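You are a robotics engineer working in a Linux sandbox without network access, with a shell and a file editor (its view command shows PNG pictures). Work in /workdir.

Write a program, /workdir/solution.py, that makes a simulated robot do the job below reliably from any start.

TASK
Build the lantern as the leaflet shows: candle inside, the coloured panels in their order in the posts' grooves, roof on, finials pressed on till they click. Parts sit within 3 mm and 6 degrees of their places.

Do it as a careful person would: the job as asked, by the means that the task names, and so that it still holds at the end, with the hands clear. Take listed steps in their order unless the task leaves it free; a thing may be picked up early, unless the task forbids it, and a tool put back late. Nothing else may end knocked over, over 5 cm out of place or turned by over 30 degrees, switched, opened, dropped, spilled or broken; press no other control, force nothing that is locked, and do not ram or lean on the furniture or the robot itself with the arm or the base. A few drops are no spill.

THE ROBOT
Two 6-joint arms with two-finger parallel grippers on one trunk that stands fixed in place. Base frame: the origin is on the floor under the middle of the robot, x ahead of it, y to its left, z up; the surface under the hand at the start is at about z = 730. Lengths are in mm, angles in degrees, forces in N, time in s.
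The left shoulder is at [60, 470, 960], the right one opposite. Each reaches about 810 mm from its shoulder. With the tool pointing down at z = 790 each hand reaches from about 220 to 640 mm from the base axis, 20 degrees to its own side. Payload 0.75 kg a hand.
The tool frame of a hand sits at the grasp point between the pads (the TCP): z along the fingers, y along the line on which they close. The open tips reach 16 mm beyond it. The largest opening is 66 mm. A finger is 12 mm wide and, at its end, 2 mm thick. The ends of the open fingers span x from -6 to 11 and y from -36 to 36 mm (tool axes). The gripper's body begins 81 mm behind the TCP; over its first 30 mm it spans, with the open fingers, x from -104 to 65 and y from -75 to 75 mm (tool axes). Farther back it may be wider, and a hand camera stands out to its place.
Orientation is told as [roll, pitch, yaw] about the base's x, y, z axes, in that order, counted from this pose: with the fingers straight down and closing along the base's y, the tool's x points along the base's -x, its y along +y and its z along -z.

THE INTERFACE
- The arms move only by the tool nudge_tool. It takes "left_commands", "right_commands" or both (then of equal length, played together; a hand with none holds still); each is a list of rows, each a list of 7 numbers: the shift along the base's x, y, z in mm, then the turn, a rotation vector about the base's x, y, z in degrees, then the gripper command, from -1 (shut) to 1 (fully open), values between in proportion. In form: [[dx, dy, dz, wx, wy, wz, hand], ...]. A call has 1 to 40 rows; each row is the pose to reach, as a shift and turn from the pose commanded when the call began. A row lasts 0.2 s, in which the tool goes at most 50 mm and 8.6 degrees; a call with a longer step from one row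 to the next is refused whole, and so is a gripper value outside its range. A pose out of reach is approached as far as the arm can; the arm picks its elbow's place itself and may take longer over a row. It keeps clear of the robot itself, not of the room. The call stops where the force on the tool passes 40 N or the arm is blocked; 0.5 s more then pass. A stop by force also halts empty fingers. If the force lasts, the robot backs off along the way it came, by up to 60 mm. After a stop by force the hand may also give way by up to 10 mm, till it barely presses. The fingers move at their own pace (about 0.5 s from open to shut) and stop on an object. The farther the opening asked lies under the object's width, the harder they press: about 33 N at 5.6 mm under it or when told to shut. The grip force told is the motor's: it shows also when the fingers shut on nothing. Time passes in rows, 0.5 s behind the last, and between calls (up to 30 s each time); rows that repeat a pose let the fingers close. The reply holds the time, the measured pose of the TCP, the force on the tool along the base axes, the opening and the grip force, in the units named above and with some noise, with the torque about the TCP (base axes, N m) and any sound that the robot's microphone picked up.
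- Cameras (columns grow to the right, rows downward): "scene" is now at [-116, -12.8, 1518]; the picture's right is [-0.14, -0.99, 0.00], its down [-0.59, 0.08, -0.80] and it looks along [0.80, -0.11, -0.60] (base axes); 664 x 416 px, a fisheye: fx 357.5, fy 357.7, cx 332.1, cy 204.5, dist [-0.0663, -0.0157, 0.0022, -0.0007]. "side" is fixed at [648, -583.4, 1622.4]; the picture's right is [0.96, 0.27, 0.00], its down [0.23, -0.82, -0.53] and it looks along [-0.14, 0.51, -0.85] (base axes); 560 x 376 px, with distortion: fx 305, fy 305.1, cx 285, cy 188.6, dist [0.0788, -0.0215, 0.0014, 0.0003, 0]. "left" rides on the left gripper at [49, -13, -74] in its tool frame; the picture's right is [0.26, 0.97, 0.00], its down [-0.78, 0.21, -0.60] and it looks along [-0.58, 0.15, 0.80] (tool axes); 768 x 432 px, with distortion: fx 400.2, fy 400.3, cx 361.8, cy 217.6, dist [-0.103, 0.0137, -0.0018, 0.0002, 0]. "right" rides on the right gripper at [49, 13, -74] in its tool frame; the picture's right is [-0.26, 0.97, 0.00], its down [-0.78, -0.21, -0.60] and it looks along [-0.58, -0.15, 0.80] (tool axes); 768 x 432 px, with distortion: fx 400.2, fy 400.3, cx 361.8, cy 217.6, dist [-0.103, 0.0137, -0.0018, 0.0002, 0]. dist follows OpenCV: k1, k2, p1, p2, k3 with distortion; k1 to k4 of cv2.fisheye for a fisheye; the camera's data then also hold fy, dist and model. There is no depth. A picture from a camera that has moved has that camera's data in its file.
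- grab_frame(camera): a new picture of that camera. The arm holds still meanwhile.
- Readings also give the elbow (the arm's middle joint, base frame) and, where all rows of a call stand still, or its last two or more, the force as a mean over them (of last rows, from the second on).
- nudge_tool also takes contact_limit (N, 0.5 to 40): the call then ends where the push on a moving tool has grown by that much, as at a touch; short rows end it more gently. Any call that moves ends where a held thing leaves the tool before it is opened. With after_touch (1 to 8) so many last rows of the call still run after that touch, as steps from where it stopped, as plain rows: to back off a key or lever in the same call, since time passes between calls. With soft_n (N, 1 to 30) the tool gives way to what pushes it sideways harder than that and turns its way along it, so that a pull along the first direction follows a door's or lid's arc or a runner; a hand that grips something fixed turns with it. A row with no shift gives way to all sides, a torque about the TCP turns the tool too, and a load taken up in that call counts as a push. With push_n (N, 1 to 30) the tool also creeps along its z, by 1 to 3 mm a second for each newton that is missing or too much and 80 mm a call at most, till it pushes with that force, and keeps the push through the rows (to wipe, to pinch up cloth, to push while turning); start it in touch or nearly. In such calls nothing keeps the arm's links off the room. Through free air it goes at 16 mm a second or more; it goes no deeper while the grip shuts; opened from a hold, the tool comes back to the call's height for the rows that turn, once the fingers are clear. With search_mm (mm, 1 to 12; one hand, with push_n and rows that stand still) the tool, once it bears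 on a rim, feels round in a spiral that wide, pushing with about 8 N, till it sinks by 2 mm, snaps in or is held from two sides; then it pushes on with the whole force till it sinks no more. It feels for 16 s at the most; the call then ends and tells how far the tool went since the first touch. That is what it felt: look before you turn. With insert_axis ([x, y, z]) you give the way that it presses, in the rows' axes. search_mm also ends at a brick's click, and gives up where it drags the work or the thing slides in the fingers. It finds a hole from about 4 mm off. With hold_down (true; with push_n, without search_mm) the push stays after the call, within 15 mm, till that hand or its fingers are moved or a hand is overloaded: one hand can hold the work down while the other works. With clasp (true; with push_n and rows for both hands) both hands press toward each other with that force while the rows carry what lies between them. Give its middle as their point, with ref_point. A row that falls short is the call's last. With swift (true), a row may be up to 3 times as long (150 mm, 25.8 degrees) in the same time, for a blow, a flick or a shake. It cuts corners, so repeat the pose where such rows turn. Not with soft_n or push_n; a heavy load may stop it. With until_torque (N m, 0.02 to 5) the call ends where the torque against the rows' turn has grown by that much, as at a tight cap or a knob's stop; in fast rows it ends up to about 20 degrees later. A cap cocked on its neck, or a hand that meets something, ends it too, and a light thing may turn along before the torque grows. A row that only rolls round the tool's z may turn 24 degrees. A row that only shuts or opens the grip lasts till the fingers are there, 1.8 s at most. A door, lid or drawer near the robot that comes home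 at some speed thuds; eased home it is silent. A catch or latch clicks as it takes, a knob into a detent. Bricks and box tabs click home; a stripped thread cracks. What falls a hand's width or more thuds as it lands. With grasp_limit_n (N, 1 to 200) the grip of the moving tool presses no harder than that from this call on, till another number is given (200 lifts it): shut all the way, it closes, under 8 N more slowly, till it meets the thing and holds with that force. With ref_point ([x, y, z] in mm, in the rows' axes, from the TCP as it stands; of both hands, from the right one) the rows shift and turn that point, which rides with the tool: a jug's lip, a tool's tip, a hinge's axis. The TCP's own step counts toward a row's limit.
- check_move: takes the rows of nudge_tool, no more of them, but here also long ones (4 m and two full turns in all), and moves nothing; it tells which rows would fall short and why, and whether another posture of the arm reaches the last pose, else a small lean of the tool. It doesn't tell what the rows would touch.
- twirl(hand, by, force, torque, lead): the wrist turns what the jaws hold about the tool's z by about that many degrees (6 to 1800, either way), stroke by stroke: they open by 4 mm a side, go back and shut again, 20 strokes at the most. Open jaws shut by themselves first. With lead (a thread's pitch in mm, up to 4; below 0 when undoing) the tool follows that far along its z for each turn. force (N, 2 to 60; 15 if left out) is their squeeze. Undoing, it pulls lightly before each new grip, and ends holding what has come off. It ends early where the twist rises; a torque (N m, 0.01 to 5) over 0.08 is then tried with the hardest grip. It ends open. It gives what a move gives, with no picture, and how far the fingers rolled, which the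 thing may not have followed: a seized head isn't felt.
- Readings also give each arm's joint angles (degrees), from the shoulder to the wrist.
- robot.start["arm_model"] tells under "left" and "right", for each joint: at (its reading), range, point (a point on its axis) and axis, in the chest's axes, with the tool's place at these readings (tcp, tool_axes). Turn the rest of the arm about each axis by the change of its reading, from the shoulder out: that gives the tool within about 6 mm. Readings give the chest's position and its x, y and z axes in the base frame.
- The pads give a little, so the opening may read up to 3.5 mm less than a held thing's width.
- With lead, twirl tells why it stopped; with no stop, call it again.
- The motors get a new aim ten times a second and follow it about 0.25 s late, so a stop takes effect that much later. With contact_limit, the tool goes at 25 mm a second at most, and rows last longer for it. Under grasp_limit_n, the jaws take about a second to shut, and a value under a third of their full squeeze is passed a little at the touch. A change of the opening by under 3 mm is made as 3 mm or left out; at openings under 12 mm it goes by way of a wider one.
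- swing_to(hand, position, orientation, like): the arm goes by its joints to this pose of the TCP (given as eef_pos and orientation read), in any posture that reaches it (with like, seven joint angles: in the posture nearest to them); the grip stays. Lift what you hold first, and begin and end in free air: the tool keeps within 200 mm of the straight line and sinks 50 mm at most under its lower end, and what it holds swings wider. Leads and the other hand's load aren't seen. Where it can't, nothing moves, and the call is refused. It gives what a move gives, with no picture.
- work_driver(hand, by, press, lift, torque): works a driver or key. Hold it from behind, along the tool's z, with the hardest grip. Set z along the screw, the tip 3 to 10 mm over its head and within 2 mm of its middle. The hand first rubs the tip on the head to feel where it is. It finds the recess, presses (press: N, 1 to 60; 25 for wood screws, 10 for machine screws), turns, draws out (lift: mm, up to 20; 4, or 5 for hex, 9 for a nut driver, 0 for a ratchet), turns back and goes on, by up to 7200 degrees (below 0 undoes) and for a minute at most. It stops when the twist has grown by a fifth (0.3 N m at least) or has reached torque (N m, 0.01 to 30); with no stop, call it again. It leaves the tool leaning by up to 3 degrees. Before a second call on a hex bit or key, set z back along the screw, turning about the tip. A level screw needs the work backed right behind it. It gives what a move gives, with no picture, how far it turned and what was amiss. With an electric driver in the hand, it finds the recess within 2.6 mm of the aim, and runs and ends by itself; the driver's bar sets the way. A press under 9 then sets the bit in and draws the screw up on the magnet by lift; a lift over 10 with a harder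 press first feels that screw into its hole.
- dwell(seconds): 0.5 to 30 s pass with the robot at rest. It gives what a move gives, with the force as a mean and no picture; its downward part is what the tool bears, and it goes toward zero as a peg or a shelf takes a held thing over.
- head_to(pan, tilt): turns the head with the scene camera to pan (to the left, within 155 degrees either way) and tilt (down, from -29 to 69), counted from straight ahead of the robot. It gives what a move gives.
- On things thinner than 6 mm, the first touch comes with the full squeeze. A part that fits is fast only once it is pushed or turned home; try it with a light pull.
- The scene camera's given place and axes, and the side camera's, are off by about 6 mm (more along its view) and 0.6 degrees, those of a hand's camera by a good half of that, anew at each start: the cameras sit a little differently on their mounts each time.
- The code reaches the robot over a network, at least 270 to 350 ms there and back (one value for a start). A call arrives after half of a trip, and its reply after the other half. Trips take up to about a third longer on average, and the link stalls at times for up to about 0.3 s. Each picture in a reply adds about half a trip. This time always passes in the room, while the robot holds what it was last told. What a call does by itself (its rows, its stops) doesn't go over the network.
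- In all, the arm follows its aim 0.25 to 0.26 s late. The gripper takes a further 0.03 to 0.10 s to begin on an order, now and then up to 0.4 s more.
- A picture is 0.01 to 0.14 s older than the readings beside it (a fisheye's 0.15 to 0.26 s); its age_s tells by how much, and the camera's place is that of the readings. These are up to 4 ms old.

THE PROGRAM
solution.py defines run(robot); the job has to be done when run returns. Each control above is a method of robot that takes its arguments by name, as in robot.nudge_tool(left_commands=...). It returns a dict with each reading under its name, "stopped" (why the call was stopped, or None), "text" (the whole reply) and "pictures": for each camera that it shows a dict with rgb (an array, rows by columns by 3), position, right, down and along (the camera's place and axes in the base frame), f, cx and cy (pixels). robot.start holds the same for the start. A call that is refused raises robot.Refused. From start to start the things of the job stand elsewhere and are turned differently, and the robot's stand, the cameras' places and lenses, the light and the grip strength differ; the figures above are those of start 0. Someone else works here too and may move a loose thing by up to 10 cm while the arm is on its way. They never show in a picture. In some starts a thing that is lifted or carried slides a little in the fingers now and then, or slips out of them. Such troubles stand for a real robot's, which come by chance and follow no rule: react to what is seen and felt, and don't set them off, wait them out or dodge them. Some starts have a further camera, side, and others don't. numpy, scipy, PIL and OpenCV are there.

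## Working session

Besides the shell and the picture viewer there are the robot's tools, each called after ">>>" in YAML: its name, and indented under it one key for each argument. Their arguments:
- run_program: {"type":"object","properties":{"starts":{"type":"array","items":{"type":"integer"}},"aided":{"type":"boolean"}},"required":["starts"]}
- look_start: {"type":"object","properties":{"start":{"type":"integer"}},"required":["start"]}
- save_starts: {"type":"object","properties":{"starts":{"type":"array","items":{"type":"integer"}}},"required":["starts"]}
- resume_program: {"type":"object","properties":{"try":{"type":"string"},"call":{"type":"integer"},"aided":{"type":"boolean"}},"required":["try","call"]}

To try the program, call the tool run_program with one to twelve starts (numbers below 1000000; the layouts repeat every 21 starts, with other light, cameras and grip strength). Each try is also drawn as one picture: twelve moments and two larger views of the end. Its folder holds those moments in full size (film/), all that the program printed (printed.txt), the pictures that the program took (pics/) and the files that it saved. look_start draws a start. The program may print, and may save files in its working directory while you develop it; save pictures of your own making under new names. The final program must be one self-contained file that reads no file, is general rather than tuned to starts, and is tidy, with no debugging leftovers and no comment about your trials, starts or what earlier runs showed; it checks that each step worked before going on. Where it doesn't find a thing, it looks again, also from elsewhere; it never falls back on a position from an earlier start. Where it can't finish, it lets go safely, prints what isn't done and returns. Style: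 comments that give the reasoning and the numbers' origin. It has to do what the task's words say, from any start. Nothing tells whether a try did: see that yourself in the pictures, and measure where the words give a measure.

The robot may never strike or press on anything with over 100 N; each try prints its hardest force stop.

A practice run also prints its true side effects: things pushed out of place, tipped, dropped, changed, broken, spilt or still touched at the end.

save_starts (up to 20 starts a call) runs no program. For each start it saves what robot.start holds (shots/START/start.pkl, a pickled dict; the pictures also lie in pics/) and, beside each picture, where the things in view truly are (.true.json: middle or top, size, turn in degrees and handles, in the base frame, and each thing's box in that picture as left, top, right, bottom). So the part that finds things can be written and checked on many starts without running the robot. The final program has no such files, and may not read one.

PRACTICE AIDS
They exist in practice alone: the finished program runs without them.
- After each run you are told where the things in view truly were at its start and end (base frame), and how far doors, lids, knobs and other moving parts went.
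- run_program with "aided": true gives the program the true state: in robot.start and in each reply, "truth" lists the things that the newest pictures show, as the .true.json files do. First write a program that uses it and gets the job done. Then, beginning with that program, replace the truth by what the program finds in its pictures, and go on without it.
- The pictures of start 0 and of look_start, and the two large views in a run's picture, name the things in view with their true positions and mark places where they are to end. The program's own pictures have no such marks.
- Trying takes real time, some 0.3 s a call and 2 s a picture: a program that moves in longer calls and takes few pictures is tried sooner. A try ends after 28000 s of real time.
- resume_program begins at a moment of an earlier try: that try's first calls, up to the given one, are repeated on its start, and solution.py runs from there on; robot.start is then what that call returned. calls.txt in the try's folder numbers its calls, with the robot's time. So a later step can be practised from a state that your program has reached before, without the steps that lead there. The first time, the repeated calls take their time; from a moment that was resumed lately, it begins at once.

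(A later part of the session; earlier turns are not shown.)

```bash
cd /workdir; cat src/p1_geometry.py src/p2_shapes.py
```

```text
import functools
import itertools

import cv2
import numpy as np
from scipy.linalg import block_diag
from scipy.spatial import ConvexHull
from scipy.spatial.transform import Rotation


class Trouble(Exception):
    """A step did not work; the text says what was noticed."""


# ---------------------------------------------------------------------------
# Poses: 4 x 4 matrices in mm. Six-vectors hold a shift and a rotation vector.
# ---------------------------------------------------------------------------

DEG = np.pi / 180
norm = np.linalg.norm


def pose(R=None, p=(0, 0, 0)):
    T = np.eye(4)
    T[:3, 3] = p
    if R is not None:
        T[:3, :3] = R
    return T


def shift(x=0, y=0, z=0):
    return pose(None, (x, y, z))


def turn(x=0, y=0, z=0):
    return pose(cv2.Rodrigues(np.array([x, y, z], float) * DEG)[0])


def inv(T):
    return pose(T[:3, :3].T, -T[:3, 3] @ T[:3, :3])


def apply(T, points):
    return np.asarray(points, float) @ T[:3, :3].T + T[:3, 3]


def rotvec(R):
    w = np.array([R[2, 1] - R[1, 2], R[0, 2] - R[2, 0], R[1, 0] - R[0, 1]]) / 2
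    sin, cos = norm(w), (np.trace(R) - 1) / 2
    if cos < -0.9:
        return Rotation.from_matrix(R).as_rotvec(degrees=True)
    return w * np.arctan2(sin, cos) / max(sin, 1e-12) / DEG


def twist(x):
    T = turn(*x[3:6])
    T[:3, 3] = x[:3]
    return T


def untwist(T):
    return np.concatenate([T[:3, 3], rotvec(T[:3, :3])])


def moved(T, d):
    """T shifted along, and turned in place about, the robot's axes."""
    return pose(turn(*d[3:6])[:3, :3] @ T[:3, :3], T[:3, 3] + d[:3])


def offset(A, B):
    """The d for which moved(A, d) is B."""
    return np.concatenate([B[:3, 3] - A[:3, 3], rotvec(B[:3, :3] @ A[:3, :3].T)])


def unit(v):
    return np.asarray(v, float) / (norm(v) + 1e-12)


def heading(v):
    return np.arctan2(v[1], v[0]) / DEG


def tilt(T):
    return np.arccos(np.clip(T[2, 2], -1, 1)) / DEG


DOWN = np.diag([-1.0, 1, -1, 1])


def hand_pose(p, yaw, lean=0):
    """Fingers down at p, turned by yaw, their tips leaning away from the hand's camera."""
    return shift(*p) @ turn(z=yaw) @ turn(y=-lean) @ DOWN


# ---------------------------------------------------------------------------
# Kinematics. The lengths and ranges are those of robot.start["arm_model"].
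# ---------------------------------------------------------------------------

UPPER_ARM, FOREARM, HAND = np.array([59.55, 0, 300]), 300, 200
REACH = 596   # shoulder to wrist; 606 stretched, where small moves cost large joint turns
# Some degrees inside the joints' ranges, and off the straight wrist's singularity.
JOINT_LOW, JOINT_HIGH = np.array([-165, -95, 10, -130, 12, -165]), np.array([165, 66, 170, 130, 120, 165])


def shoulder(sign):
    return np.array([60, 470 * sign, 960.0])


def wrist(T):
    return T[:3, 3] - HAND * T[:3, 2]


def forward(q, sign):
    """The tool's pose at joint angles q, and the joints' places and axes."""
    R, p, places, axes = np.eye(3), shoulder(sign), [], []
    links = (0, 0, 0), UPPER_ARM, (0, 0, FOREARM), (0, 0, 0), (0, 0, HAND), (0, 0, 0)
    for angle, rolls, link in zip(q, (1, 0, 0, 1, 0, 1), links):
        axis = np.array([0, 0, -sign] if rolls else [0, 1, 0], float)
        places.append(p)
        axes.append(R @ axis)
        R = R @ cv2.Rodrigues(axis * angle * DEG)[0]
        p = p + R @ link
    return pose(R, p), np.array(places), np.array(axes)


def jacobian(q, sign, point=None):
    """Shift of a point that rides with the tool, and the tool's turn, per degree of each joint."""
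    T, places, axes = forward(q, sign)
    return np.vstack([np.cross(axes, (T[:3, 3] if point is None else point) - places).T * DEG, axes.T])


def inverse(T, sign):
    """Joint angles for a tool pose, elbow up; beyond reach, those of the stretched arm."""
    w = wrist(T) - shoulder(sign)
    upper, crank = norm(UPPER_ARM), np.arctan2(UPPER_ARM[0], UPPER_ARM[2])
    bend = np.arccos(np.clip((w @ w - upper ** 2 - FOREARM ** 2) / (2 * upper * FOREARM), -1, 1))
    lift = np.arctan2(norm(w[:2]), w[2]) - np.arctan2(FOREARM * np.sin(bend), upper + FOREARM * np.cos(bend))
    M = (turn(z=heading(w)) @ turn(y=(lift + bend) / DEG))[:3, :3].T @ T[:3, :3]
    return np.array([-sign * heading(w), (lift - crank) / DEG, (bend + crank) / DEG,
                     -sign * heading(M[:, 2]), tilt(M), -sign * heading((-M[2, 0], M[2, 1]))])


def reachable(T, sign, spare=0):
    q = inverse(T, sign)
    return norm(wrist(T) - shoulder(sign)) < REACH - spare and np.all((JOINT_LOW < q) & (q < JOINT_HIGH))


# ---------------------------------------------------------------------------
# Shapes. Sizes come from fitting these models to close pictures of the parts.
# ---------------------------------------------------------------------------

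PALE, WOOD, BRASS, WHITE, BLACK, RED, GREEN, BLUE = range(8)


def between(a, b, step):
    """Evenly spaced values or points from a to b, half a step off both ends."""
    a, b = np.asarray(a, float), np.asarray(b, float)
    n = max(1, round(norm(b - a) / step))
    return a + np.multiply.outer((np.arange(n) + 0.5) / n, b - a)


def circle(n):
    a = np.arange(n) * 2 * np.pi / n
    return np.c_[np.cos(a), np.sin(a), np.zeros(n)]


def square(half, x=0, y=0):
    return [(x - half, y - half), (x + half, y - half), (x + half, y + half), (x - half, y + half)]


class Shape:
    """Edges to fit, convex solids that hide and collide, and coloured points on the skin."""

    def __init__(self, step=2.0):
        self.step = step
        self.edges, self.cones, self.solids = [], [], []
        self.skin, self.paint, self.corners = np.zeros((0, 3)), np.zeros(0, int), np.zeros((0, 3))

    def line(self, a, b):
        points = between(a, b, self.step)
        self.edges.append((points, np.tile(unit(np.subtract(b, a)), (len(points), 1))))
        return self

    def loop(self, outline, z):
        for a, b in zip(outline, outline[1:] + outline[:1]):
            self.line((*a, z), (*b, z))
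        return self

    def prism(self, outline, z0, z1):
        for corner in outline:
            self.line((*corner, z0), (*corner, z1))
        return self.loop(outline, z0).loop(outline, z1)

    def ring(self, r, z, x=0, y=0):
        for arc in np.split(circle(4 * max(3, round(1.5 * r / self.step))), 4):
            self.edges.append((r * arc + (x, y, z), np.cross((0, 0, 1), arc)))
        return self

    def solid(self, corners):
        self.solids.append(np.unique(ConvexHull(corners).equations.round(5), axis=0))
        self.corners = np.vstack([self.corners, corners])
        return self

    def coat(self, points, paint):
        self.skin = np.vstack([self.skin, points])
        self.paint = np.r_[self.paint, np.full(len(points), paint)]
        return self

    def box(self, xs, ys, zs, paint):
        spans = xs, ys, zs
        for k in range(3):
            rows = [span if j == k else between(*span, 4 * self.step) for j, span in enumerate(spans)]
            self.coat(list(itertools.product(*rows)), paint)
        return self.solid(list(itertools.product(*spans)))

    def lathe(self, profile, paint, rings=()):
        """A body of revolution from (radius, height) pairs; those numbered in rings are sharp."""
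        for (r0, z0), (r1, z1) in zip(profile, profile[1:]):
            for r, z in between((r0, z0), (r1, z1), 2.5 * self.step):
                self.coat(r * circle(max(4, round(2.5 * r / self.step))) + (0, 0, z), paint)
            if z1 != z0:
                self.cones.append((r0, z0, r1, z1))
                self.solid(np.vstack([r0 * circle(20) + (0, 0, z0), r1 * circle(20) + (0, 0, z1)]))
        for k in rings:
            self.ring(*profile[k])
        return self

    def outline(self, eye):
        """Points on the edges and on the round bodies' contours as seen from eye,
        with their directions and the number of the edge that each belongs to."""
        edges = list(self.edges)
        for r0, z0, r1, z1 in self.cones:
            cos = (r0 + (r1 - r0) * (eye[2] - z0) / (z1 - z0)) / (norm(eye[:2]) + 1e-9)
            for side in (1, -1) if abs(cos) < 1 else ():
                a = heading(eye) * DEG + side * np.arccos(cos)
                ends = [np.array([r * np.cos(a), r * np.sin(a), z]) for r, z in ((r0, z0), (r1, z1))]
                points = between(*ends, self.step)
                edges.append((points, np.tile(unit(ends[1] - ends[0]), (len(points), 1))))
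        points, directions = zip(*edges)
        return np.vstack(points), np.vstack(directions), np.repeat(np.arange(len(edges)), [len(p) for p in points])

    def hides(self, eye, points):
        """Whether the line from each point to the eye passes through a solid."""
        out, rays = np.zeros(len(points), bool), eye - points
        for planes in self.solids:
            if (planes[:, :3] @ eye + planes[:, 3]).max() < 0:
                continue   # the camera's own housing
            slope = rays @ planes[:, :3].T
            # The solids are shrunk a little, so that they don't hide their own edges.
            t = -(points @ planes[:, :3].T + planes[:, 3] + 0.15) / np.where(slope == 0, 1e-9, slope)
            out |= np.where(slope < 0, t, 0).max(1, initial=0) < np.where(slope >= 0, t, 1).min(1, initial=1)
        return out

    def distance(self, points, far=60):
        """How far the nearest of the points lies outside the solids (a lower bound, far at most)."""
        near = points[((points > self.corners.min(0) - far) & (points < self.corners.max(0) + far)).all(1)]
        return min((near @ s[:, :3].T + s[:, 3]).max(1).min(initial=far) for s in self.solids)

    def cloud(self):
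        return np.vstack([self.skin, self.corners[::2]] + [points[::3] for points, _ in self.edges])


BASE_TOP = 22         # the base's upper face above its underside
PITCH = 50            # sockets, pins and the roof's holes lie this far from the middle, both ways
TENON = 13            # a post's tenon; the post's frame sits at its shoulder
POST_TOP = 114.2      # the shoulder to the face that bears the roof
PIN_TOP = 133.6
PANEL_HALF, PANEL_TOP = 45, 113
ROOF_PLATE = 8


def base_shape():
    shape = Shape(3).prism(square(73.8), 0.9, 7.9).prism(square(66.85), 7.9, BASE_TOP).ring(14, BASE_TOP)
    shape.box((-73.8, 73.8), (-73.8, 73.8), (0.9, 7.9), WOOD).box((-66.85, 66.85), (-66.85, 66.85), (7.9, BASE_TOP), WOOD)
    shape.step = 2
    for x, y in square(PITCH):
        shape.loop(square(5.6, x, y), BASE_TOP)
    return shape


def holder_shape():
    shape = Shape(2).lathe([(11.7, 0), (13, 4), (13, 17.6)], BRASS, [0])
    return shape.lathe([(24, 17.6), (24, 30.7), (0, 30.7)], BRASS, [0, 1]).ring(21.3, 30.7)


def candle_shape():
    shape = Shape(2).lathe([(19, 0), (19, 18), (6, 18)], WHITE, [0, 1])
    return shape.lathe([(2.4, 18), (4.5, 24.4), (0.7, 36)], BRASS)


def post_shape():
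    """Its two grooves face +x and +y."""
    g, d = 3, 4
    shape = Shape(2.5).prism([(-9, -9), (9, -9), (9, -g), (d, -g), (d, g), (9, g), (9, 9),
                              (g, 9), (g, d), (-g, d), (-g, 9), (-9, 9)], 0, POST_TOP)
    for xs, ys in ((-9, d), (-9, d)), ((-9, 9), (-9, -g)), ((-9, -g), (-9, 9)), ((g, 9), (g, 9)):
        shape.box(xs, ys, (0, POST_TOP), WOOD)
    shape.step = 1.5
    shape.prism(square(4.9), -TENON, 0).box((-4.9, 4.9), (-4.9, 4.9), (-TENON, 0), WOOD)
    return shape.lathe([(3, POST_TOP), (3, PIN_TOP - 4), (1.4, PIN_TOP)], BRASS, [0, 2])


def panel_shape(paint):
    """Its width runs along x."""
    w, frame = PANEL_HALF, 11
    shape = Shape(2.5).prism([(-w, -2), (w, -2), (w, 2), (-w, 2)], 0, PANEL_TOP)
    for xs, zs, colour in (((-w, frame - w), (0, PANEL_TOP), WOOD), ((w - frame, w), (0, PANEL_TOP), WOOD),
                           ((-w, w), (PANEL_TOP - frame, PANEL_TOP), WOOD), ((-w, w), (0, frame), WOOD),
                           ((frame - w, w - frame), (frame, PANEL_TOP - frame), paint)):
        shape.box(xs, (-2, 2), zs, colour)
    for y in -2, 2:
        pane = [(frame - w, y, frame), (w - frame, y, frame), (w - frame, y, PANEL_TOP - frame), (frame - w, y, PANEL_TOP - frame)]
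        for a, b in zip(pane, pane[1:] + pane[:1]):
            shape.line(a, b)
    return shape


def roof_shape():
    shape = Shape(3).prism(square(69), 0, ROOF_PLATE).box((-69, 69), (-69, 69), (0, ROOF_PLATE), WOOD)
    shape.lathe([(33.7, ROOF_PLATE), (36.7, 17), (27.5, 31), (18, 40), (7.2, 45), (7.2, 48)], BRASS, [0])
    shape.step = 1.5
    for x, y in square(PITCH):
        shape.ring(4, ROOF_PLATE, x, y).ring(4, 0, x, y)
    return shape.lathe([(11, 48), (11, 59.5), (0, 59.5)], BRASS, [0, 1])


def finial_shape():
    return Shape(1.3).lathe([(7.8, 0), (7.8, 10), (9, 16), (7, 20.3), (2.3, 25.4), (1, 31)], BRASS, [0])


def finger_edges(opening):
    """The edges of both fingers that their own camera sees, in the tool's frame."""
    shape = Shape(1.2)
    for s in 1, -1:
        y = s * (opening / 2 + 0.4)
        shape.line((7.5, y, 17), (-2.5, y, 17)).line((-2.5, y, 17), (-14.7, y + s * 3.25, -19))
        shape.line((7.5, y + s * 2.5, 17), (12.2, y + s * 11.3, -5))
    return shape


@functools.lru_cache(None)
def hand_shape(opening):
    """Fingers, gripper and wrist in the tool's frame, traced from the other hand's pictures."""
    shape = Shape(3)
    # Each finger's wedge, knuckle and root, as cross-sections: x, y outward from the pad, z.
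    pieces = ([((-3.5, 8.5), (-0.2, 3.8), 18), ((-30, 23), (5, 31), -50)],
              [((12, 21), (6, 36), -36), ((8, 31), (7, 42), -44), ((8, 31), (7, 42), -58)],
              [((-30, 24), (5, 42), -50), ((-24, 24), (5, 42), -81)])
    for s, sections in itertools.product((1, -1), pieces):
        corners = [(x, s * (opening / 2 + y), z) for xs, ys, z in sections for x in xs for y in ys]
        shape.solid(corners).coat(corners, BLACK)
    shape.box((-32, 32), (-75, 75), (-128, -81), BLACK).box((-42, 42), (-42, 42), (-225, -128), BLACK)
    return shape.box((-107, -32), (-24, 24), (-145, -92), BLACK).box((34, 66), (-26, 26), (-100, -62), BLACK)
```

```bash
cd /workdir; cat src/p3_vision.py src/p4_belief.py
```

```text
# ---------------------------------------------------------------------------
# Pictures
# ---------------------------------------------------------------------------

# Brightness and two colour differences; the latter are stressed because shading leaves them alone.
CHANNELS = np.array([[1 / 3, 1 / 3, 1 / 3], [2, -2, 0], [0, 1.5, -1.5]], np.float32)
EDGE_NOISE = 0.3   # px: the error of a whole edge's place, however many points lie on it


class View:
    """One picture with its lens."""

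    def __init__(self, picture):
        self.rgb = picture["rgb"]
        self.size = np.array(self.rgb.shape[1::-1])
        self.focal = np.array([picture["f"], picture.get("fy", picture["f"])])
        self.centre = np.array([picture["cx"], picture["cy"]])
        self.dist, self.fisheye = np.array(picture["dist"], float), picture["model"] == "fisheye"
        axes = np.stack([picture["right"], picture["down"], picture["along"]], 1)
        self.told = pose(Rotation.from_matrix(axes).as_matrix(), picture["position"])
        smooth = cv2.GaussianBlur(self.rgb.astype(np.float32), (0, 0), 0.6)
        # The lens blurs light, not grey values, so edges lie right only with the gamma undone.
        self.light = 255 * (smooth / 255) ** 2.2
        self.logs = np.log(smooth + 8) @ CHANNELS.T
        self.cover = []   # (shape, pose in the camera's frame) of all that may hide something
        self.ridges = {}

    def pixels(self, X):
        xy = X[..., :2] / np.maximum(X[..., 2:], 1e-3)
        r2, k = (xy ** 2).sum(-1, keepdims=True), self.dist
        if self.fisheye:
            r = np.sqrt(r2) + 1e-9
            t = np.arctan(r)
            xy = xy / r * t * (1 + t ** 2 * (k[0] + t ** 2 * (k[1] + t ** 2 * (k[2] + t ** 2 * k[3]))))
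        else:
            r2 = np.minimum(r2, 2.5)   # the polynomial means nothing far outside the picture
            p = k[[3, 2]]
            xy = xy * (1 + r2 * (k[0] + r2 * (k[1] + r2 * k[4])) + 2 * np.clip(xy, -2, 2) @ p[:, None]) + r2 * p
        return xy * self.focal + self.centre

    def shows(self, shape, T, points):
        """Which points of a shape at T are inside the picture and not hidden."""
        X = apply(T, points)
        uv = self.pixels(X)
        ok = (X[:, 2] > 15) & (uv > 3).all(1) & (uv < self.size - 4).all(1)
        for other, where in [(shape, T)] + self.cover:
            ok[ok] = ~other.hides(inv(where)[:3, 3], apply(inv(where), X[ok]))
        return ok

    def edges(self, shape, T):
        points, directions, number = shape.outline(inv(T)[:3, 3])
        ok = self.shows(shape, T, points)
        return points[ok], directions[ok], number[ok]

    def project(self, T, points, directions):
        """Edge points' pixels, the edges' normals there, and the pixels' change with a twist of T."""
        X = apply(T, points)
        uv = self.pixels(X)
        G = np.stack([self.pixels(X + 0.01 * T[:3, k]) - uv for k in range(3)], -1) * 100
        along = np.einsum("nij,nj->ni", G, directions)
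        normals = along[:, ::-1] * (-1, 1) / (norm(along, axis=1, keepdims=True) + 1e-9)
        return uv, normals, np.concatenate([G, np.cross(points[:, None], G) * DEG], -1)

    def nearest_edges(self, uv, normals, reach):
        """How far along its normal each point has an edge of the picture, and how clear that is (0 to 1)."""
        d = np.arange(-reach - 2, reach + 2.01, 0.5)
        profile = 0
        for along in range(-2, 3):
            at = (uv + along * normals[:, ::-1] * (1, -1))[:, None] + d[:, None] * normals[:, None]
            profile += cv2.remap(self.light, at.astype(np.float32), None, cv2.INTER_LINEAR,
                                 borderMode=cv2.BORDER_REPLICATE) / 5
        level = 2.2 * profile.mean(1, keepdims=True) + 6
        d, g = d[2:-2], norm((profile[:, 4:] - profile[:, :-4]) / level @ CHANNELS.T, axis=2)
        peak = np.zeros(g.shape, bool)
        peak[:, 1:-1] = (g[:, 1:-1] >= g[:, :-2]) & (g[:, 1:-1] > g[:, 2:])
        i = np.arange(len(g))
        k = np.argmax(peak * np.minimum(g, 0.5) * np.exp(-(d / reach) ** 2), 1).clip(1, len(d) - 2)
        a, b, c = g[i, k - 1], g[i, k], g[i, k + 1]
        clear = peak[i, k] * np.clip((b - 0.04) / 0.12, 0, 1)
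        return np.where(clear > 0, d[k] + 0.25 * (a - c) / np.minimum(a - 2 * b + c, -1e-6), 0), clear

    def ridge_maps(self, blur):
        """Edge strength (0 to 1) for eight directions, widened by blur pixels."""
        if blur not in self.ridges:
            if blur:
                maps = [cv2.GaussianBlur(cv2.dilate(m, np.ones((blur + 1, blur + 1))), (0, 0), blur / 2)
                        for m in self.ridge_maps(0)]
            else:
                gx, gy = (cv2.Sobel(cv2.GaussianBlur(self.logs, (0, 0), 0.8), cv2.CV_32F, *o) / 4 for o in ((1, 0), (0, 1)))
                across = [norm(gx * np.float32(np.cos(a)) + gy * np.float32(np.sin(a)), axis=2) for a in np.arange(8) * np.pi / 8]
                maps = [np.maximum(across[k] - across[k - 4], 0) for k in range(8)]
                maps = [m / (m + 0.1) for m in maps]
            self.ridges[blur] = np.array(maps)
        return self.ridges[blur]

    def sample(self, maps, layers, uv):
        u, v = (np.clip(np.rint(uv[..., k]).astype(int), 0, self.size[k] - 1) for k in (0, 1))
        return maps[layers, v, u]


def thinned(count, most):
    return np.linspace(0, count - 1, min(count, most)).astype(int)


def guesses(view, shape, T, spread):
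    """A few poses near T (covariance spread) at which the outline lies on edges of the picture.

    Thousands are drawn, and the best bred on ever sharper edge maps."""
    points, directions, _ = view.edges(shape, T)
    some = thinned(len(points), 160)
    uv, normals, G = view.project(T, points[some], directions[some])
    layers = np.rint(np.arctan2(normals[:, 1], normals[:, 0]) * 8 / np.pi).astype(int) % 8
    root = np.linalg.cholesky(spread)
    _, sway, axes = np.linalg.svd(G.reshape(-1, 6) @ root / np.sqrt(len(uv)), full_matrices=False)
    if sway[0] < 0.7:
        return [T]
    root, dice = root @ axes.T, np.random.default_rng(0)
    moves = (G @ root).reshape(-1, 6).T.astype(np.float32)
    z = 1.4 * dice.standard_normal((int(np.clip(60 * np.prod(1 + sway / 2), 1000, 16000)), 6))
    for blur in (8, 4, 2, 0)[0 if sway[0] > 15 else 1 if sway[0] > 4 else 2:]:
        at = uv + (z.astype(np.float32) @ moves).reshape(len(z), -1, 2)
        score = view.sample(view.ridge_maps(blur), layers, at).mean(1) - 0.002 * (z ** 2).sum(1)
        best, z = [], z[np.argsort(-score)[:1500]]
        while len(z) and len(best) < (40 if blur else 3):
            best.append(z[0])
            z = z[norm((z - z[0]) * sway, axis=1) > 1.5 + blur / 2]
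        z = np.repeat(best, 100, 0) + dice.standard_normal((100 * len(best), 6)) * np.minimum(0.5 * blur / sway, 0.7)
    return [T @ twist(root @ z) for z in best]


def mixup(uv, normals):
    """How far an edge may seem off because a parallel one runs within 3.5 px of it."""
    across, along = (n @ uv.T - (n * uv).sum(1, keepdims=True) for n in (normals, normals[:, ::-1] * (1, -1)))
    beside = (np.abs(across) < 3.5) & (np.abs(along) < 5) & (np.abs(normals @ normals.T) > 0.97)
    return np.abs(across * beside).max(1) / 2


def fit(view, shape, T, expected, spread):
    """Pull the outline at T onto the picture's edges, against the spring of the expected pose.

    Returns the pose, the information that the edges give on it, and the share of them found."""
    spring = block_diag(np.linalg.inv(spread), EDGE_NOISE ** -2)
    for reach in 4, 3, 2, 1.5:
        points, directions, number = view.edges(shape, T)
        if len(points) < 10:
            return T, 0 * spread, 0.0
        uv, normals, G = view.project(T, points, directions)
        gap, clear = view.nearest_edges(uv, normals, reach)
        # A seventh unknown lets the whole outline swell, as bright things do. Without it, a small
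        # part's size in the picture would seem to tell its distance far better than it does.
        outward = uv - uv.mean(0)
        J = np.c_[np.einsum("ni,nij->nj", normals, G), (normals * outward).sum(1) / (norm(outward, axis=1) + 1)]
        # The points of one edge err together, so an edge counts as three at most.
        weight = clear / np.maximum(np.bincount(number)[number] / 3, 2) / (EDGE_NOISE ** 2 + mixup(uv, normals) ** 2)
        stretch, x = np.r_[untwist(inv(expected) @ T), 0], np.zeros(7)
        for width in reach, reach / 2, 0.8, 0.8:
            w = weight / (1 + ((gap - J @ x) / width) ** 2) ** 2
            H = J.T @ (J * w[:, None])
            x = np.linalg.solve(H + spring, J.T @ (w * gap) - spring @ stretch)
        T = T @ twist(x)
    information = H[:6, :6] - np.outer(H[:6, 6], H[:6, 6]) / (H + spring)[6, 6]
    return T, information, float(np.mean(np.minimum(2 * clear, 1) * (np.abs(gap - J @ x) < 0.9)))


def match(view, shape, expected, spread):
    """The best fit near the expected pose, and its distance from it in standard deviations."""
    fits = []
    for guess in guesses(view, shape, expected, spread):
        T, information, found = fit(view, shape, guess, expected, spread)
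        x = untwist(inv(expected) @ T)
        fits.append((T, information, found, np.sqrt(x @ np.linalg.solve(spread, x))))
    return max(fits, key=lambda f: f[2] - 0.003 * f[3] ** 2)


# ---------------------------------------------------------------------------
# What is believed about arms, cameras and parts: one Kalman filter over all
# their errors, so that every picture of a part also calibrates the arm.
# ---------------------------------------------------------------------------

class Belief:
    def __init__(self):
        self.x, self.P = np.zeros(0), np.zeros((0, 0))

    def add(self, sigmas):
        """New unknowns with these standard deviations; returns their numbers."""
        slots = len(self.x) + np.arange(len(sigmas))
        self.x, self.P = np.pad(self.x, (0, len(slots))), np.pad(self.P, (0, len(slots)))
        self.fade(slots, 0, sigmas)
        return slots

    def fade(self, slots, keep, sigmas):
        """Keep a share of what is known about the slots, and add fresh doubt."""
        self.x[slots] *= keep
        self.P[slots] *= keep
        self.P[:, slots] *= keep
        self.P[slots, slots] += np.square(sigmas)

    def relative(self, a, b):
        """The pose of frame b in frame a, its Jacobian over the unknowns, and its covariance."""
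        T, J = inv(a.world()) @ b.world(), np.zeros((6, len(self.x)))
        for i in set(a.chain()) | set(b.chain()):
            self.x[i] += 1e-3
            J[:, i] = untwist(inv(T) @ inv(a.world()) @ b.world()) * 1e3
            self.x[i] -= 1e-3
        return T, J, J @ self.P @ J.T + 1e-6 * np.eye(6)

    def update(self, J, spread, correction, information):
        """Take in a fit that moved a relative pose by correction."""
        PJ = self.P @ J.T
        self.x += PJ @ np.linalg.solve(spread, correction)
        self.P -= PJ @ np.linalg.solve(np.eye(6) + information @ spread, information) @ PJ.T
        self.P = (self.P + self.P.T) / 2


class Frame:
    """A pose on a parent frame (None: the robot's base frame), with an unknown error."""

    def __init__(self, belief, parent=None, nominal=None, sigmas=(0,) * 6):
        self.belief, self.parent = belief, parent
        self.nominal = np.eye(4) if nominal is None else nominal
        self.slots = belief.add(sigmas)

    def local(self):
        return self.nominal @ twist(self.belief.x[self.slots])

    def world(self):
        return self.parent.world() @ self.local() if self.parent else self.local()

    def chain(self):
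        return [*self.slots, *(self.parent.chain() if self.parent else ())]

    def put(self, parent, local, sigmas, about=np.eye(4)):
        """Start afresh from this pose on this parent."""
        self.parent, self.nominal = parent, local
        self.belief.fade(self.slots, 0, np.zeros(6))
        self.doubt(sigmas, about)

    def doubt(self, sigmas, about=np.eye(4)):
        """Allow for shifts along and turns about the axes of a pose in this frame."""
        R = about[:3, :3]
        A = np.block([[R, np.cross(about[:3, 3], R.T).T * DEG], [0 * R, R]]) * sigmas
        self.belief.P[np.ix_(self.slots, self.slots)] += A @ A.T


class Part(Frame):
    def __init__(self, belief, name, kind, shape):
        super().__init__(belief)
        self.name, self.kind, self.shape = name, kind, shape
        self.known = self.fitted = False   # whether its place is known, and whether it is in the lantern

    def at(self, x=0, y=0, z=0):
        return apply(self.world(), (x, y, z))


# ---------------------------------------------------------------------------
# The arms
# ---------------------------------------------------------------------------

# Half the dead band that friction gives each joint, from slow sweeps to and fro.
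# Taken a fifth too small, since too much makes corrections overshoot.
PLAY = np.array([0.14, 0.95, 0.2, 0.04, 0.1, 0.12])
# How the true pose differs from the one read: the joints' zeros, their flex under the
# hand's weight, a fixed rest, and a rest that wanders as the arm moves.
ZEROS, FLEX = (1.5, 1.5, 1.5, 4, 2, 3), (0, 0.3, 0.3, 0.5, 0.5, 0)
FIXED, WANDER = (3, 3, 3, 0.7, 0.7, 0.7), np.array([0.7, 0.7, 0.7, 0.2, 0.2, 0.2])
MOUNT = 3, 3, 3.5, 0.35, 0.35, 0.35   # a hand camera on its gripper, as the task gives it
OPEN = 66


class Arm(Frame):
    def __init__(self, rig, side):
        super().__init__(rig.belief, sigmas=(*ZEROS, *FLEX, *FIXED, *WANDER))
        self.rig, self.side, self.sign = rig, side, 1 if side == "left" else -1
        self.q = None
        self.refresh()
        self.aim = self.q.copy()    # the joint angles last commanded
        self.lag = np.zeros(6)      # where each joint stands in its dead band
        self.sag = np.zeros(6)      # how far, beyond that, it hangs off its command in free air
        self.grip = 1.0
        self.camera = Frame(rig.belief, self, inv(self.read) @ View(rig.reply["pictures"][side]).told, MOUNT)

    def refresh(self, read=None):
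        reply, before = self.rig.reply, self.q
        R = Rotation.from_euler("xyz", reply[self.side + "_orientation"], degrees=True).as_matrix()
        self.read = pose(R, reply[self.side + "_eef_pos"]) @ DOWN if read is None else read
        self.opening, self.force = reply[self.side + "_opening"], np.array(reply[self.side + "_contact_force"])
        self.q = inverse(self.read, self.sign)
        self.levers = jacobian(self.q, self.sign)[2] / 10
        if before is not None:
            keep = np.exp(-norm(self.q - before) / 30)
            self.belief.fade(self.slots[18:], keep, WANDER * np.sqrt(1 - keep ** 2))

    def truly(self, q, levers):
        x = self.belief.x[self.slots]
        return moved(forward(q + x[:6] + x[6:12] * levers, self.sign)[0], x[12:18] + x[18:])

    def local(self):
        return self.truly(self.q, self.levers)

    def to_read(self, goal):
        """The pose that will be read when the tool truly is at goal."""
        T = goal
        for _ in range(4):
            q = inverse(T, self.sign)
            T = forward(q, self.sign)[0] @ inv(self.truly(q, jacobian(q, self.sign)[2] / 10)) @ goal
        return T

    def send(self, aims, **options):
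        """Command these poses in turn, in rows that keep under the limits of 50 mm and 8.6 degrees."""
        poses = [forward(self.aim, self.sign)[0]]
        for T in aims:
            last = poses[-1]
            d = offset(last, T)
            n = int(max(norm(d[:3]) / 45, norm(d[3:]) / 8)) + 1
            poses += [moved(last, d * (k + 1) / n) for k in range(n)]
        for k in range(0, len(poses) - 1, 40):
            rows = [[*map(float, offset(poses[k], T)), self.grip] for T in poses[k + 1:k + 41]]
            self.rig.call("nudge_tool", **{self.side + "_commands": rows}, **options)
            self.aim = inverse(poses[k + len(rows)], self.sign)
            if self.rig.reply["stopped"]:
                self.aim, self.lag = self.q.copy(), np.zeros(6)
                return False
        return True

    def drive(self, path, touching=False):
        """Go through these joint angles, one a row, each joint's command leading by its dead band.

        While the hand touches something, the sag last seen in free air is used."""
        if not touching:
            self.sag = self.aim - self.q - self.lag
        lag, aims = self.lag, []
        for k, (a, b) in enumerate(zip([self.q] + path, path)):
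            lag = np.clip(lag + (b - a) / 0.1 * PLAY, -PLAY, PLAY)
            aims += [a + self.sag + lag] * (k == 0) + [b + self.sag + lag]
        if not self.send([forward(q, self.sign)[0] for q in aims]):
            raise Trouble(f"the {self.side} arm was stopped ({self.rig.reply['stopped']})")
        self.lag = lag

    def follow(self, goal, speed=10, touching=False):
        """Go straight to this true pose, speed mm a row."""
        self.drive([inverse(T, self.sign) for T in tween(self.read, self.to_read(goal), speed)], touching)

    def step(self, d):
        """Shift and turn the command by d, and keep track of the dead bands."""
        q, aim = self.q, self.aim
        if self.send([moved(forward(aim, self.sign)[0], d)]):
            went = self.q - q
            lag = np.clip(self.lag + self.aim - aim - went, -PLAY, PLAY)
            self.lag = np.where(np.abs(went) > 0.25, np.sign(went) * PLAY, lag)

    def correct(self, error, point=None, slack=0.6):
        """One step that moves a point riding with the tool by error, a few mm or degrees.

        Turns come in jumps of half a degree, so the tool is only turned when it is off by slack."""
        J, at_point = jacobian(self.q, self.sign), jacobian(self.q, self.sign, point)
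        for axes in 3, 6:
            d = np.zeros(6)
            for _ in range(150):
                push = self.lag + np.linalg.solve(J, d)
                rest = error - at_point @ (push - np.clip(push, -PLAY, PLAY))
                d[:axes] += 0.5 * rest[:axes]
            if norm(rest[3:]) < slack and norm(rest[:3]) < 0.3:
                break
        self.step(d)

    def settle(self, goal, within=1.0, slack=0.8, tip=np.eye(4), tries=5):
        """Correct by the readings till the frame tip of the tool is at goal."""
        for _ in range(tries):
            error = offset(self.world() @ tip, goal)
            if norm(error[:3]) < within and norm(error[3:]) < slack:
                return True
            self.correct(error, (self.read @ tip)[:3, 3], slack)
        return False

    def open(self, width, **options):
        self.grip = float(np.clip(2 * width / OPEN - 1, -1, 1))
        self.send([forward(self.aim, self.sign)[0]] * 2, **options)


def tween(A, B, speed):
    """Poses on the straight way after A up to B, about speed mm apart."""
    d = offset(A, B)
    n = int(max(norm(d[:3]), 4 * norm(d[3:])) / speed) + 1
    return [moved(A, d * (k + 1) / n) for k in range(n)]
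```

```bash
cd /workdir; cat src/p5_rig.py
```

```text
# ---------------------------------------------------------------------------
# The robot with what it knows: looking, and getting about without touching
# ---------------------------------------------------------------------------

TABLE = 730
LOW = TABLE + 22   # trays and racks reach about this high; they are not mapped, but kept above
DECK_FRONT, DECK_TOP = 168, 840   # the slab that carries the arms
DECK = Shape(50).box((-400, DECK_FRONT), (-600, 600), (700, DECK_TOP), BLACK)


class Rig:
    def __init__(self, robot):
        self.robot, self.reply, self.belief = robot, robot.start, Belief()
        self.left, self.right = self.arms = [Arm(self, "left"), Arm(self, "right")]
        self.parts = []

    def call(self, control, **arguments):
        self.reply = getattr(self.robot, control)(**arguments)
        for arm in self.arms:
            arm.refresh()

    def other(self, arm):
        return self.right if arm is self.left else self.left

    def bodies(self, but=()):
        """Shapes and frames of both hands and of all parts whose places are known."""
        hands = [(hand_shape(round(arm.opening)), arm) for arm in self.arms]
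        return [(s, f) for s, f in hands + [(p.shape, p) for p in self.parts if p.known] if f not in but]

    # -- looking

    def picture(self, arm):
        view = View(self.robot.grab_frame(camera=arm.side)["pictures"][arm.side])
        arm.refresh(view.told @ inv(arm.camera.nominal))   # it may have crept since the last reading
        view.camera = arm.camera
        return view

    def see(self, view, frame, shape=None, least=0.5):
        """Fit a part in the picture and learn from it: True if it is there, False if not, None if out of sight."""
        shape = shape or frame.shape
        eye = inv(view.camera.world())
        view.cover = [(s, eye @ f.world()) for s, f in self.bodies([frame])] + [(DECK, eye)]
        if len(view.edges(shape, eye @ frame.world())[0]) < 25:
            return None
        expected, J, spread = self.belief.relative(view.camera, frame)
        T, information, found, surprise = match(view, shape, expected, spread)
        if found < least or surprise > 5:
            return False
        self.belief.update(J, spread, untwist(inv(expected) @ T), information)
        return True

    def look(self, arm, *parts):
        view = self.picture(arm)
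        return [self.see(view, part) for part in parts]

    def viewpoint(self, arm, points, distance, lean, liking, subjects=()):
        """A free pose of the open hand from which the points are in plain sight.

        liking(yaw) ranks the directions; distance and lean are kept as well as may be."""
        points = np.atleast_2d(points)
        eye, room = arm.camera.local()[:3, 3], Room(self, arm, OPEN)
        # The ray that passes between the fingertips, where the picture is widest.
        ray = unit((-0.47, -eye[1] / 100, 0.88))
        cover = [(s, inv(f.world())) for s, f in self.bodies([arm, *subjects])] + [(DECK, np.eye(4))]
        options = itertools.product(range(-180, 180, 15), range(-10, 55, 10), range(distance, distance + 161, 40))
        best = None
        for cost, yaw, tip, far in sorted((liking(y) + abs(t - lean) / 30 + (f - distance) / 80, y, t, f) for y, t, f in options):
            if best and cost > best[0]:
                break
            T = hand_pose((0, 0, 0), yaw, tip)
            T = shift(*points.mean(0) - apply(T, eye + far * ray)) @ T
            if reachable(T, arm.sign, 12) and room.left(T) > 25:
                cost += 4 * np.any([s.hides(apply(W @ T, eye), apply(W, points)) for s, W in cover], 0).mean()
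                best = min(best or (np.inf,), (cost, len(cover), T), key=lambda b: b[0])
        if not best:
            raise Trouble(f"the {arm.side} hand has no place to look from")
        return best[2]

    # -- getting about

    def travel(self, arm, goal, opening=None):
        """Go to a pose in free air by the lowest way with room to spare, the joints turning evenly."""
        if opening and opening < arm.opening - 3:
            arm.open(opening)
        room = Room(self, arm, arm.opening)
        start, error = arm.world(), inverse(arm.to_read(goal), arm.sign) - inverse(goal, arm.sign)
        ends = [(T[:3, 3], room.left(T)) for T in (start, goal)]
        ways = []
        for height, via in itertools.product((0, 860, 920, 980, 1040, 1100), ([], [rest_pose(arm)])):
            stops = [start] + [raised(T, height, arm.sign) for T in [start] + via + [goal]] + [goal]
            path = joint_path([inverse(T, arm.sign) for T in stops], arm.sign)
            spare = np.inf
            for q in path:
                T = forward(q, arm.sign)[0]
                # On its way the arm trails by a centimetre or two; near the ends there may be less room.
                wanted = min([25] + [left - 3 + 0.15 * norm(T[:3, 3] - p) for p, left in ends])
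                spare = min(spare, room.left(T) - wanted)
            ways.append((min(spare, 0) - len(path) / 100, spare, path))
            if spare >= 0 and not via:
                break
        _, spare, path = max(ways, key=lambda w: w[0])
        if spare < -15:
            raise Trouble(f"the {arm.side} hand has no free way")
        first = arm.q - inverse(start, arm.sign)
        arm.drive([q + first + (error - first) * (k + 1) / len(path) for k, q in enumerate(path)])
        if opening and opening > arm.opening + 3:
            arm.open(opening)

    def rest(self, arm):
        if norm(arm.world()[:3, 3] - rest_pose(arm)[:3, 3]) > 30:
            self.travel(arm, rest_pose(arm))


def rest_pose(arm):
    """Beside the work and above all parts, out of the head camera's way."""
    return hand_pose((290, 340 * arm.sign, 1030), -20 * arm.sign)


def raised(T, height, sign):
    """T lifted to this height at least, and drawn toward the shoulder as far as its reach demands."""
    T = shift(z=max(0, height - T[2, 3])) @ T
    w = wrist(T) - shoulder(sign)
    most = np.sqrt(max(REACH ** 2 - w[2] ** 2, 0))
    return shift(*unit(w[:2]) * min(0, most - norm(w[:2]))) @ T


def joint_path(stops, sign):
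    """Joint angles through the stops, in steps of 30 mm or 6 degrees at most."""
    path = []
    for a, b in zip(stops, stops[1:]):
        d = offset(forward(a, sign)[0], forward(b, sign)[0])
        n = int(np.ceil(max(norm(d[:3]) / 30, norm(d[3:]) / 6, np.abs(b - a).max() / 7) - 1e-3))
        path += [a + (b - a) * (k + 1) / n for k in range(n)]
    return path or stops[-1:]


class Room:
    """Tells how far a hand, with what it holds, would be from everything else."""

    def __init__(self, rig, arm, opening, ignore=(), hands=True):
        held = [p for p in rig.parts if p.parent is arm]
        self.own = [(hand_shape(round(opening)), np.eye(4))] + [(p.shape, p.local()) for p in held if p not in ignore]
        others = rig.bodies([arm, *held, *ignore] + ([] if hands else rig.arms))
        self.cloud = np.vstack([apply(f.world(), s.cloud()) for s, f in others])
        self.wrist = wrist(rig.other(arm).world()) if hands else np.full(3, np.inf)

    def left(self, T, floor=LOW):
        room = norm(wrist(T) - self.wrist) - 140
        for shape, local in self.own:
            x, _, z = apply(T @ local, shape.corners).T
            room = min(room, shape.distance(apply(inv(T @ local), self.cloud)), z.min() - floor + 10,
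                       np.maximum(x - DECK_FRONT, z - DECK_TOP - 20).min())
        return room
```

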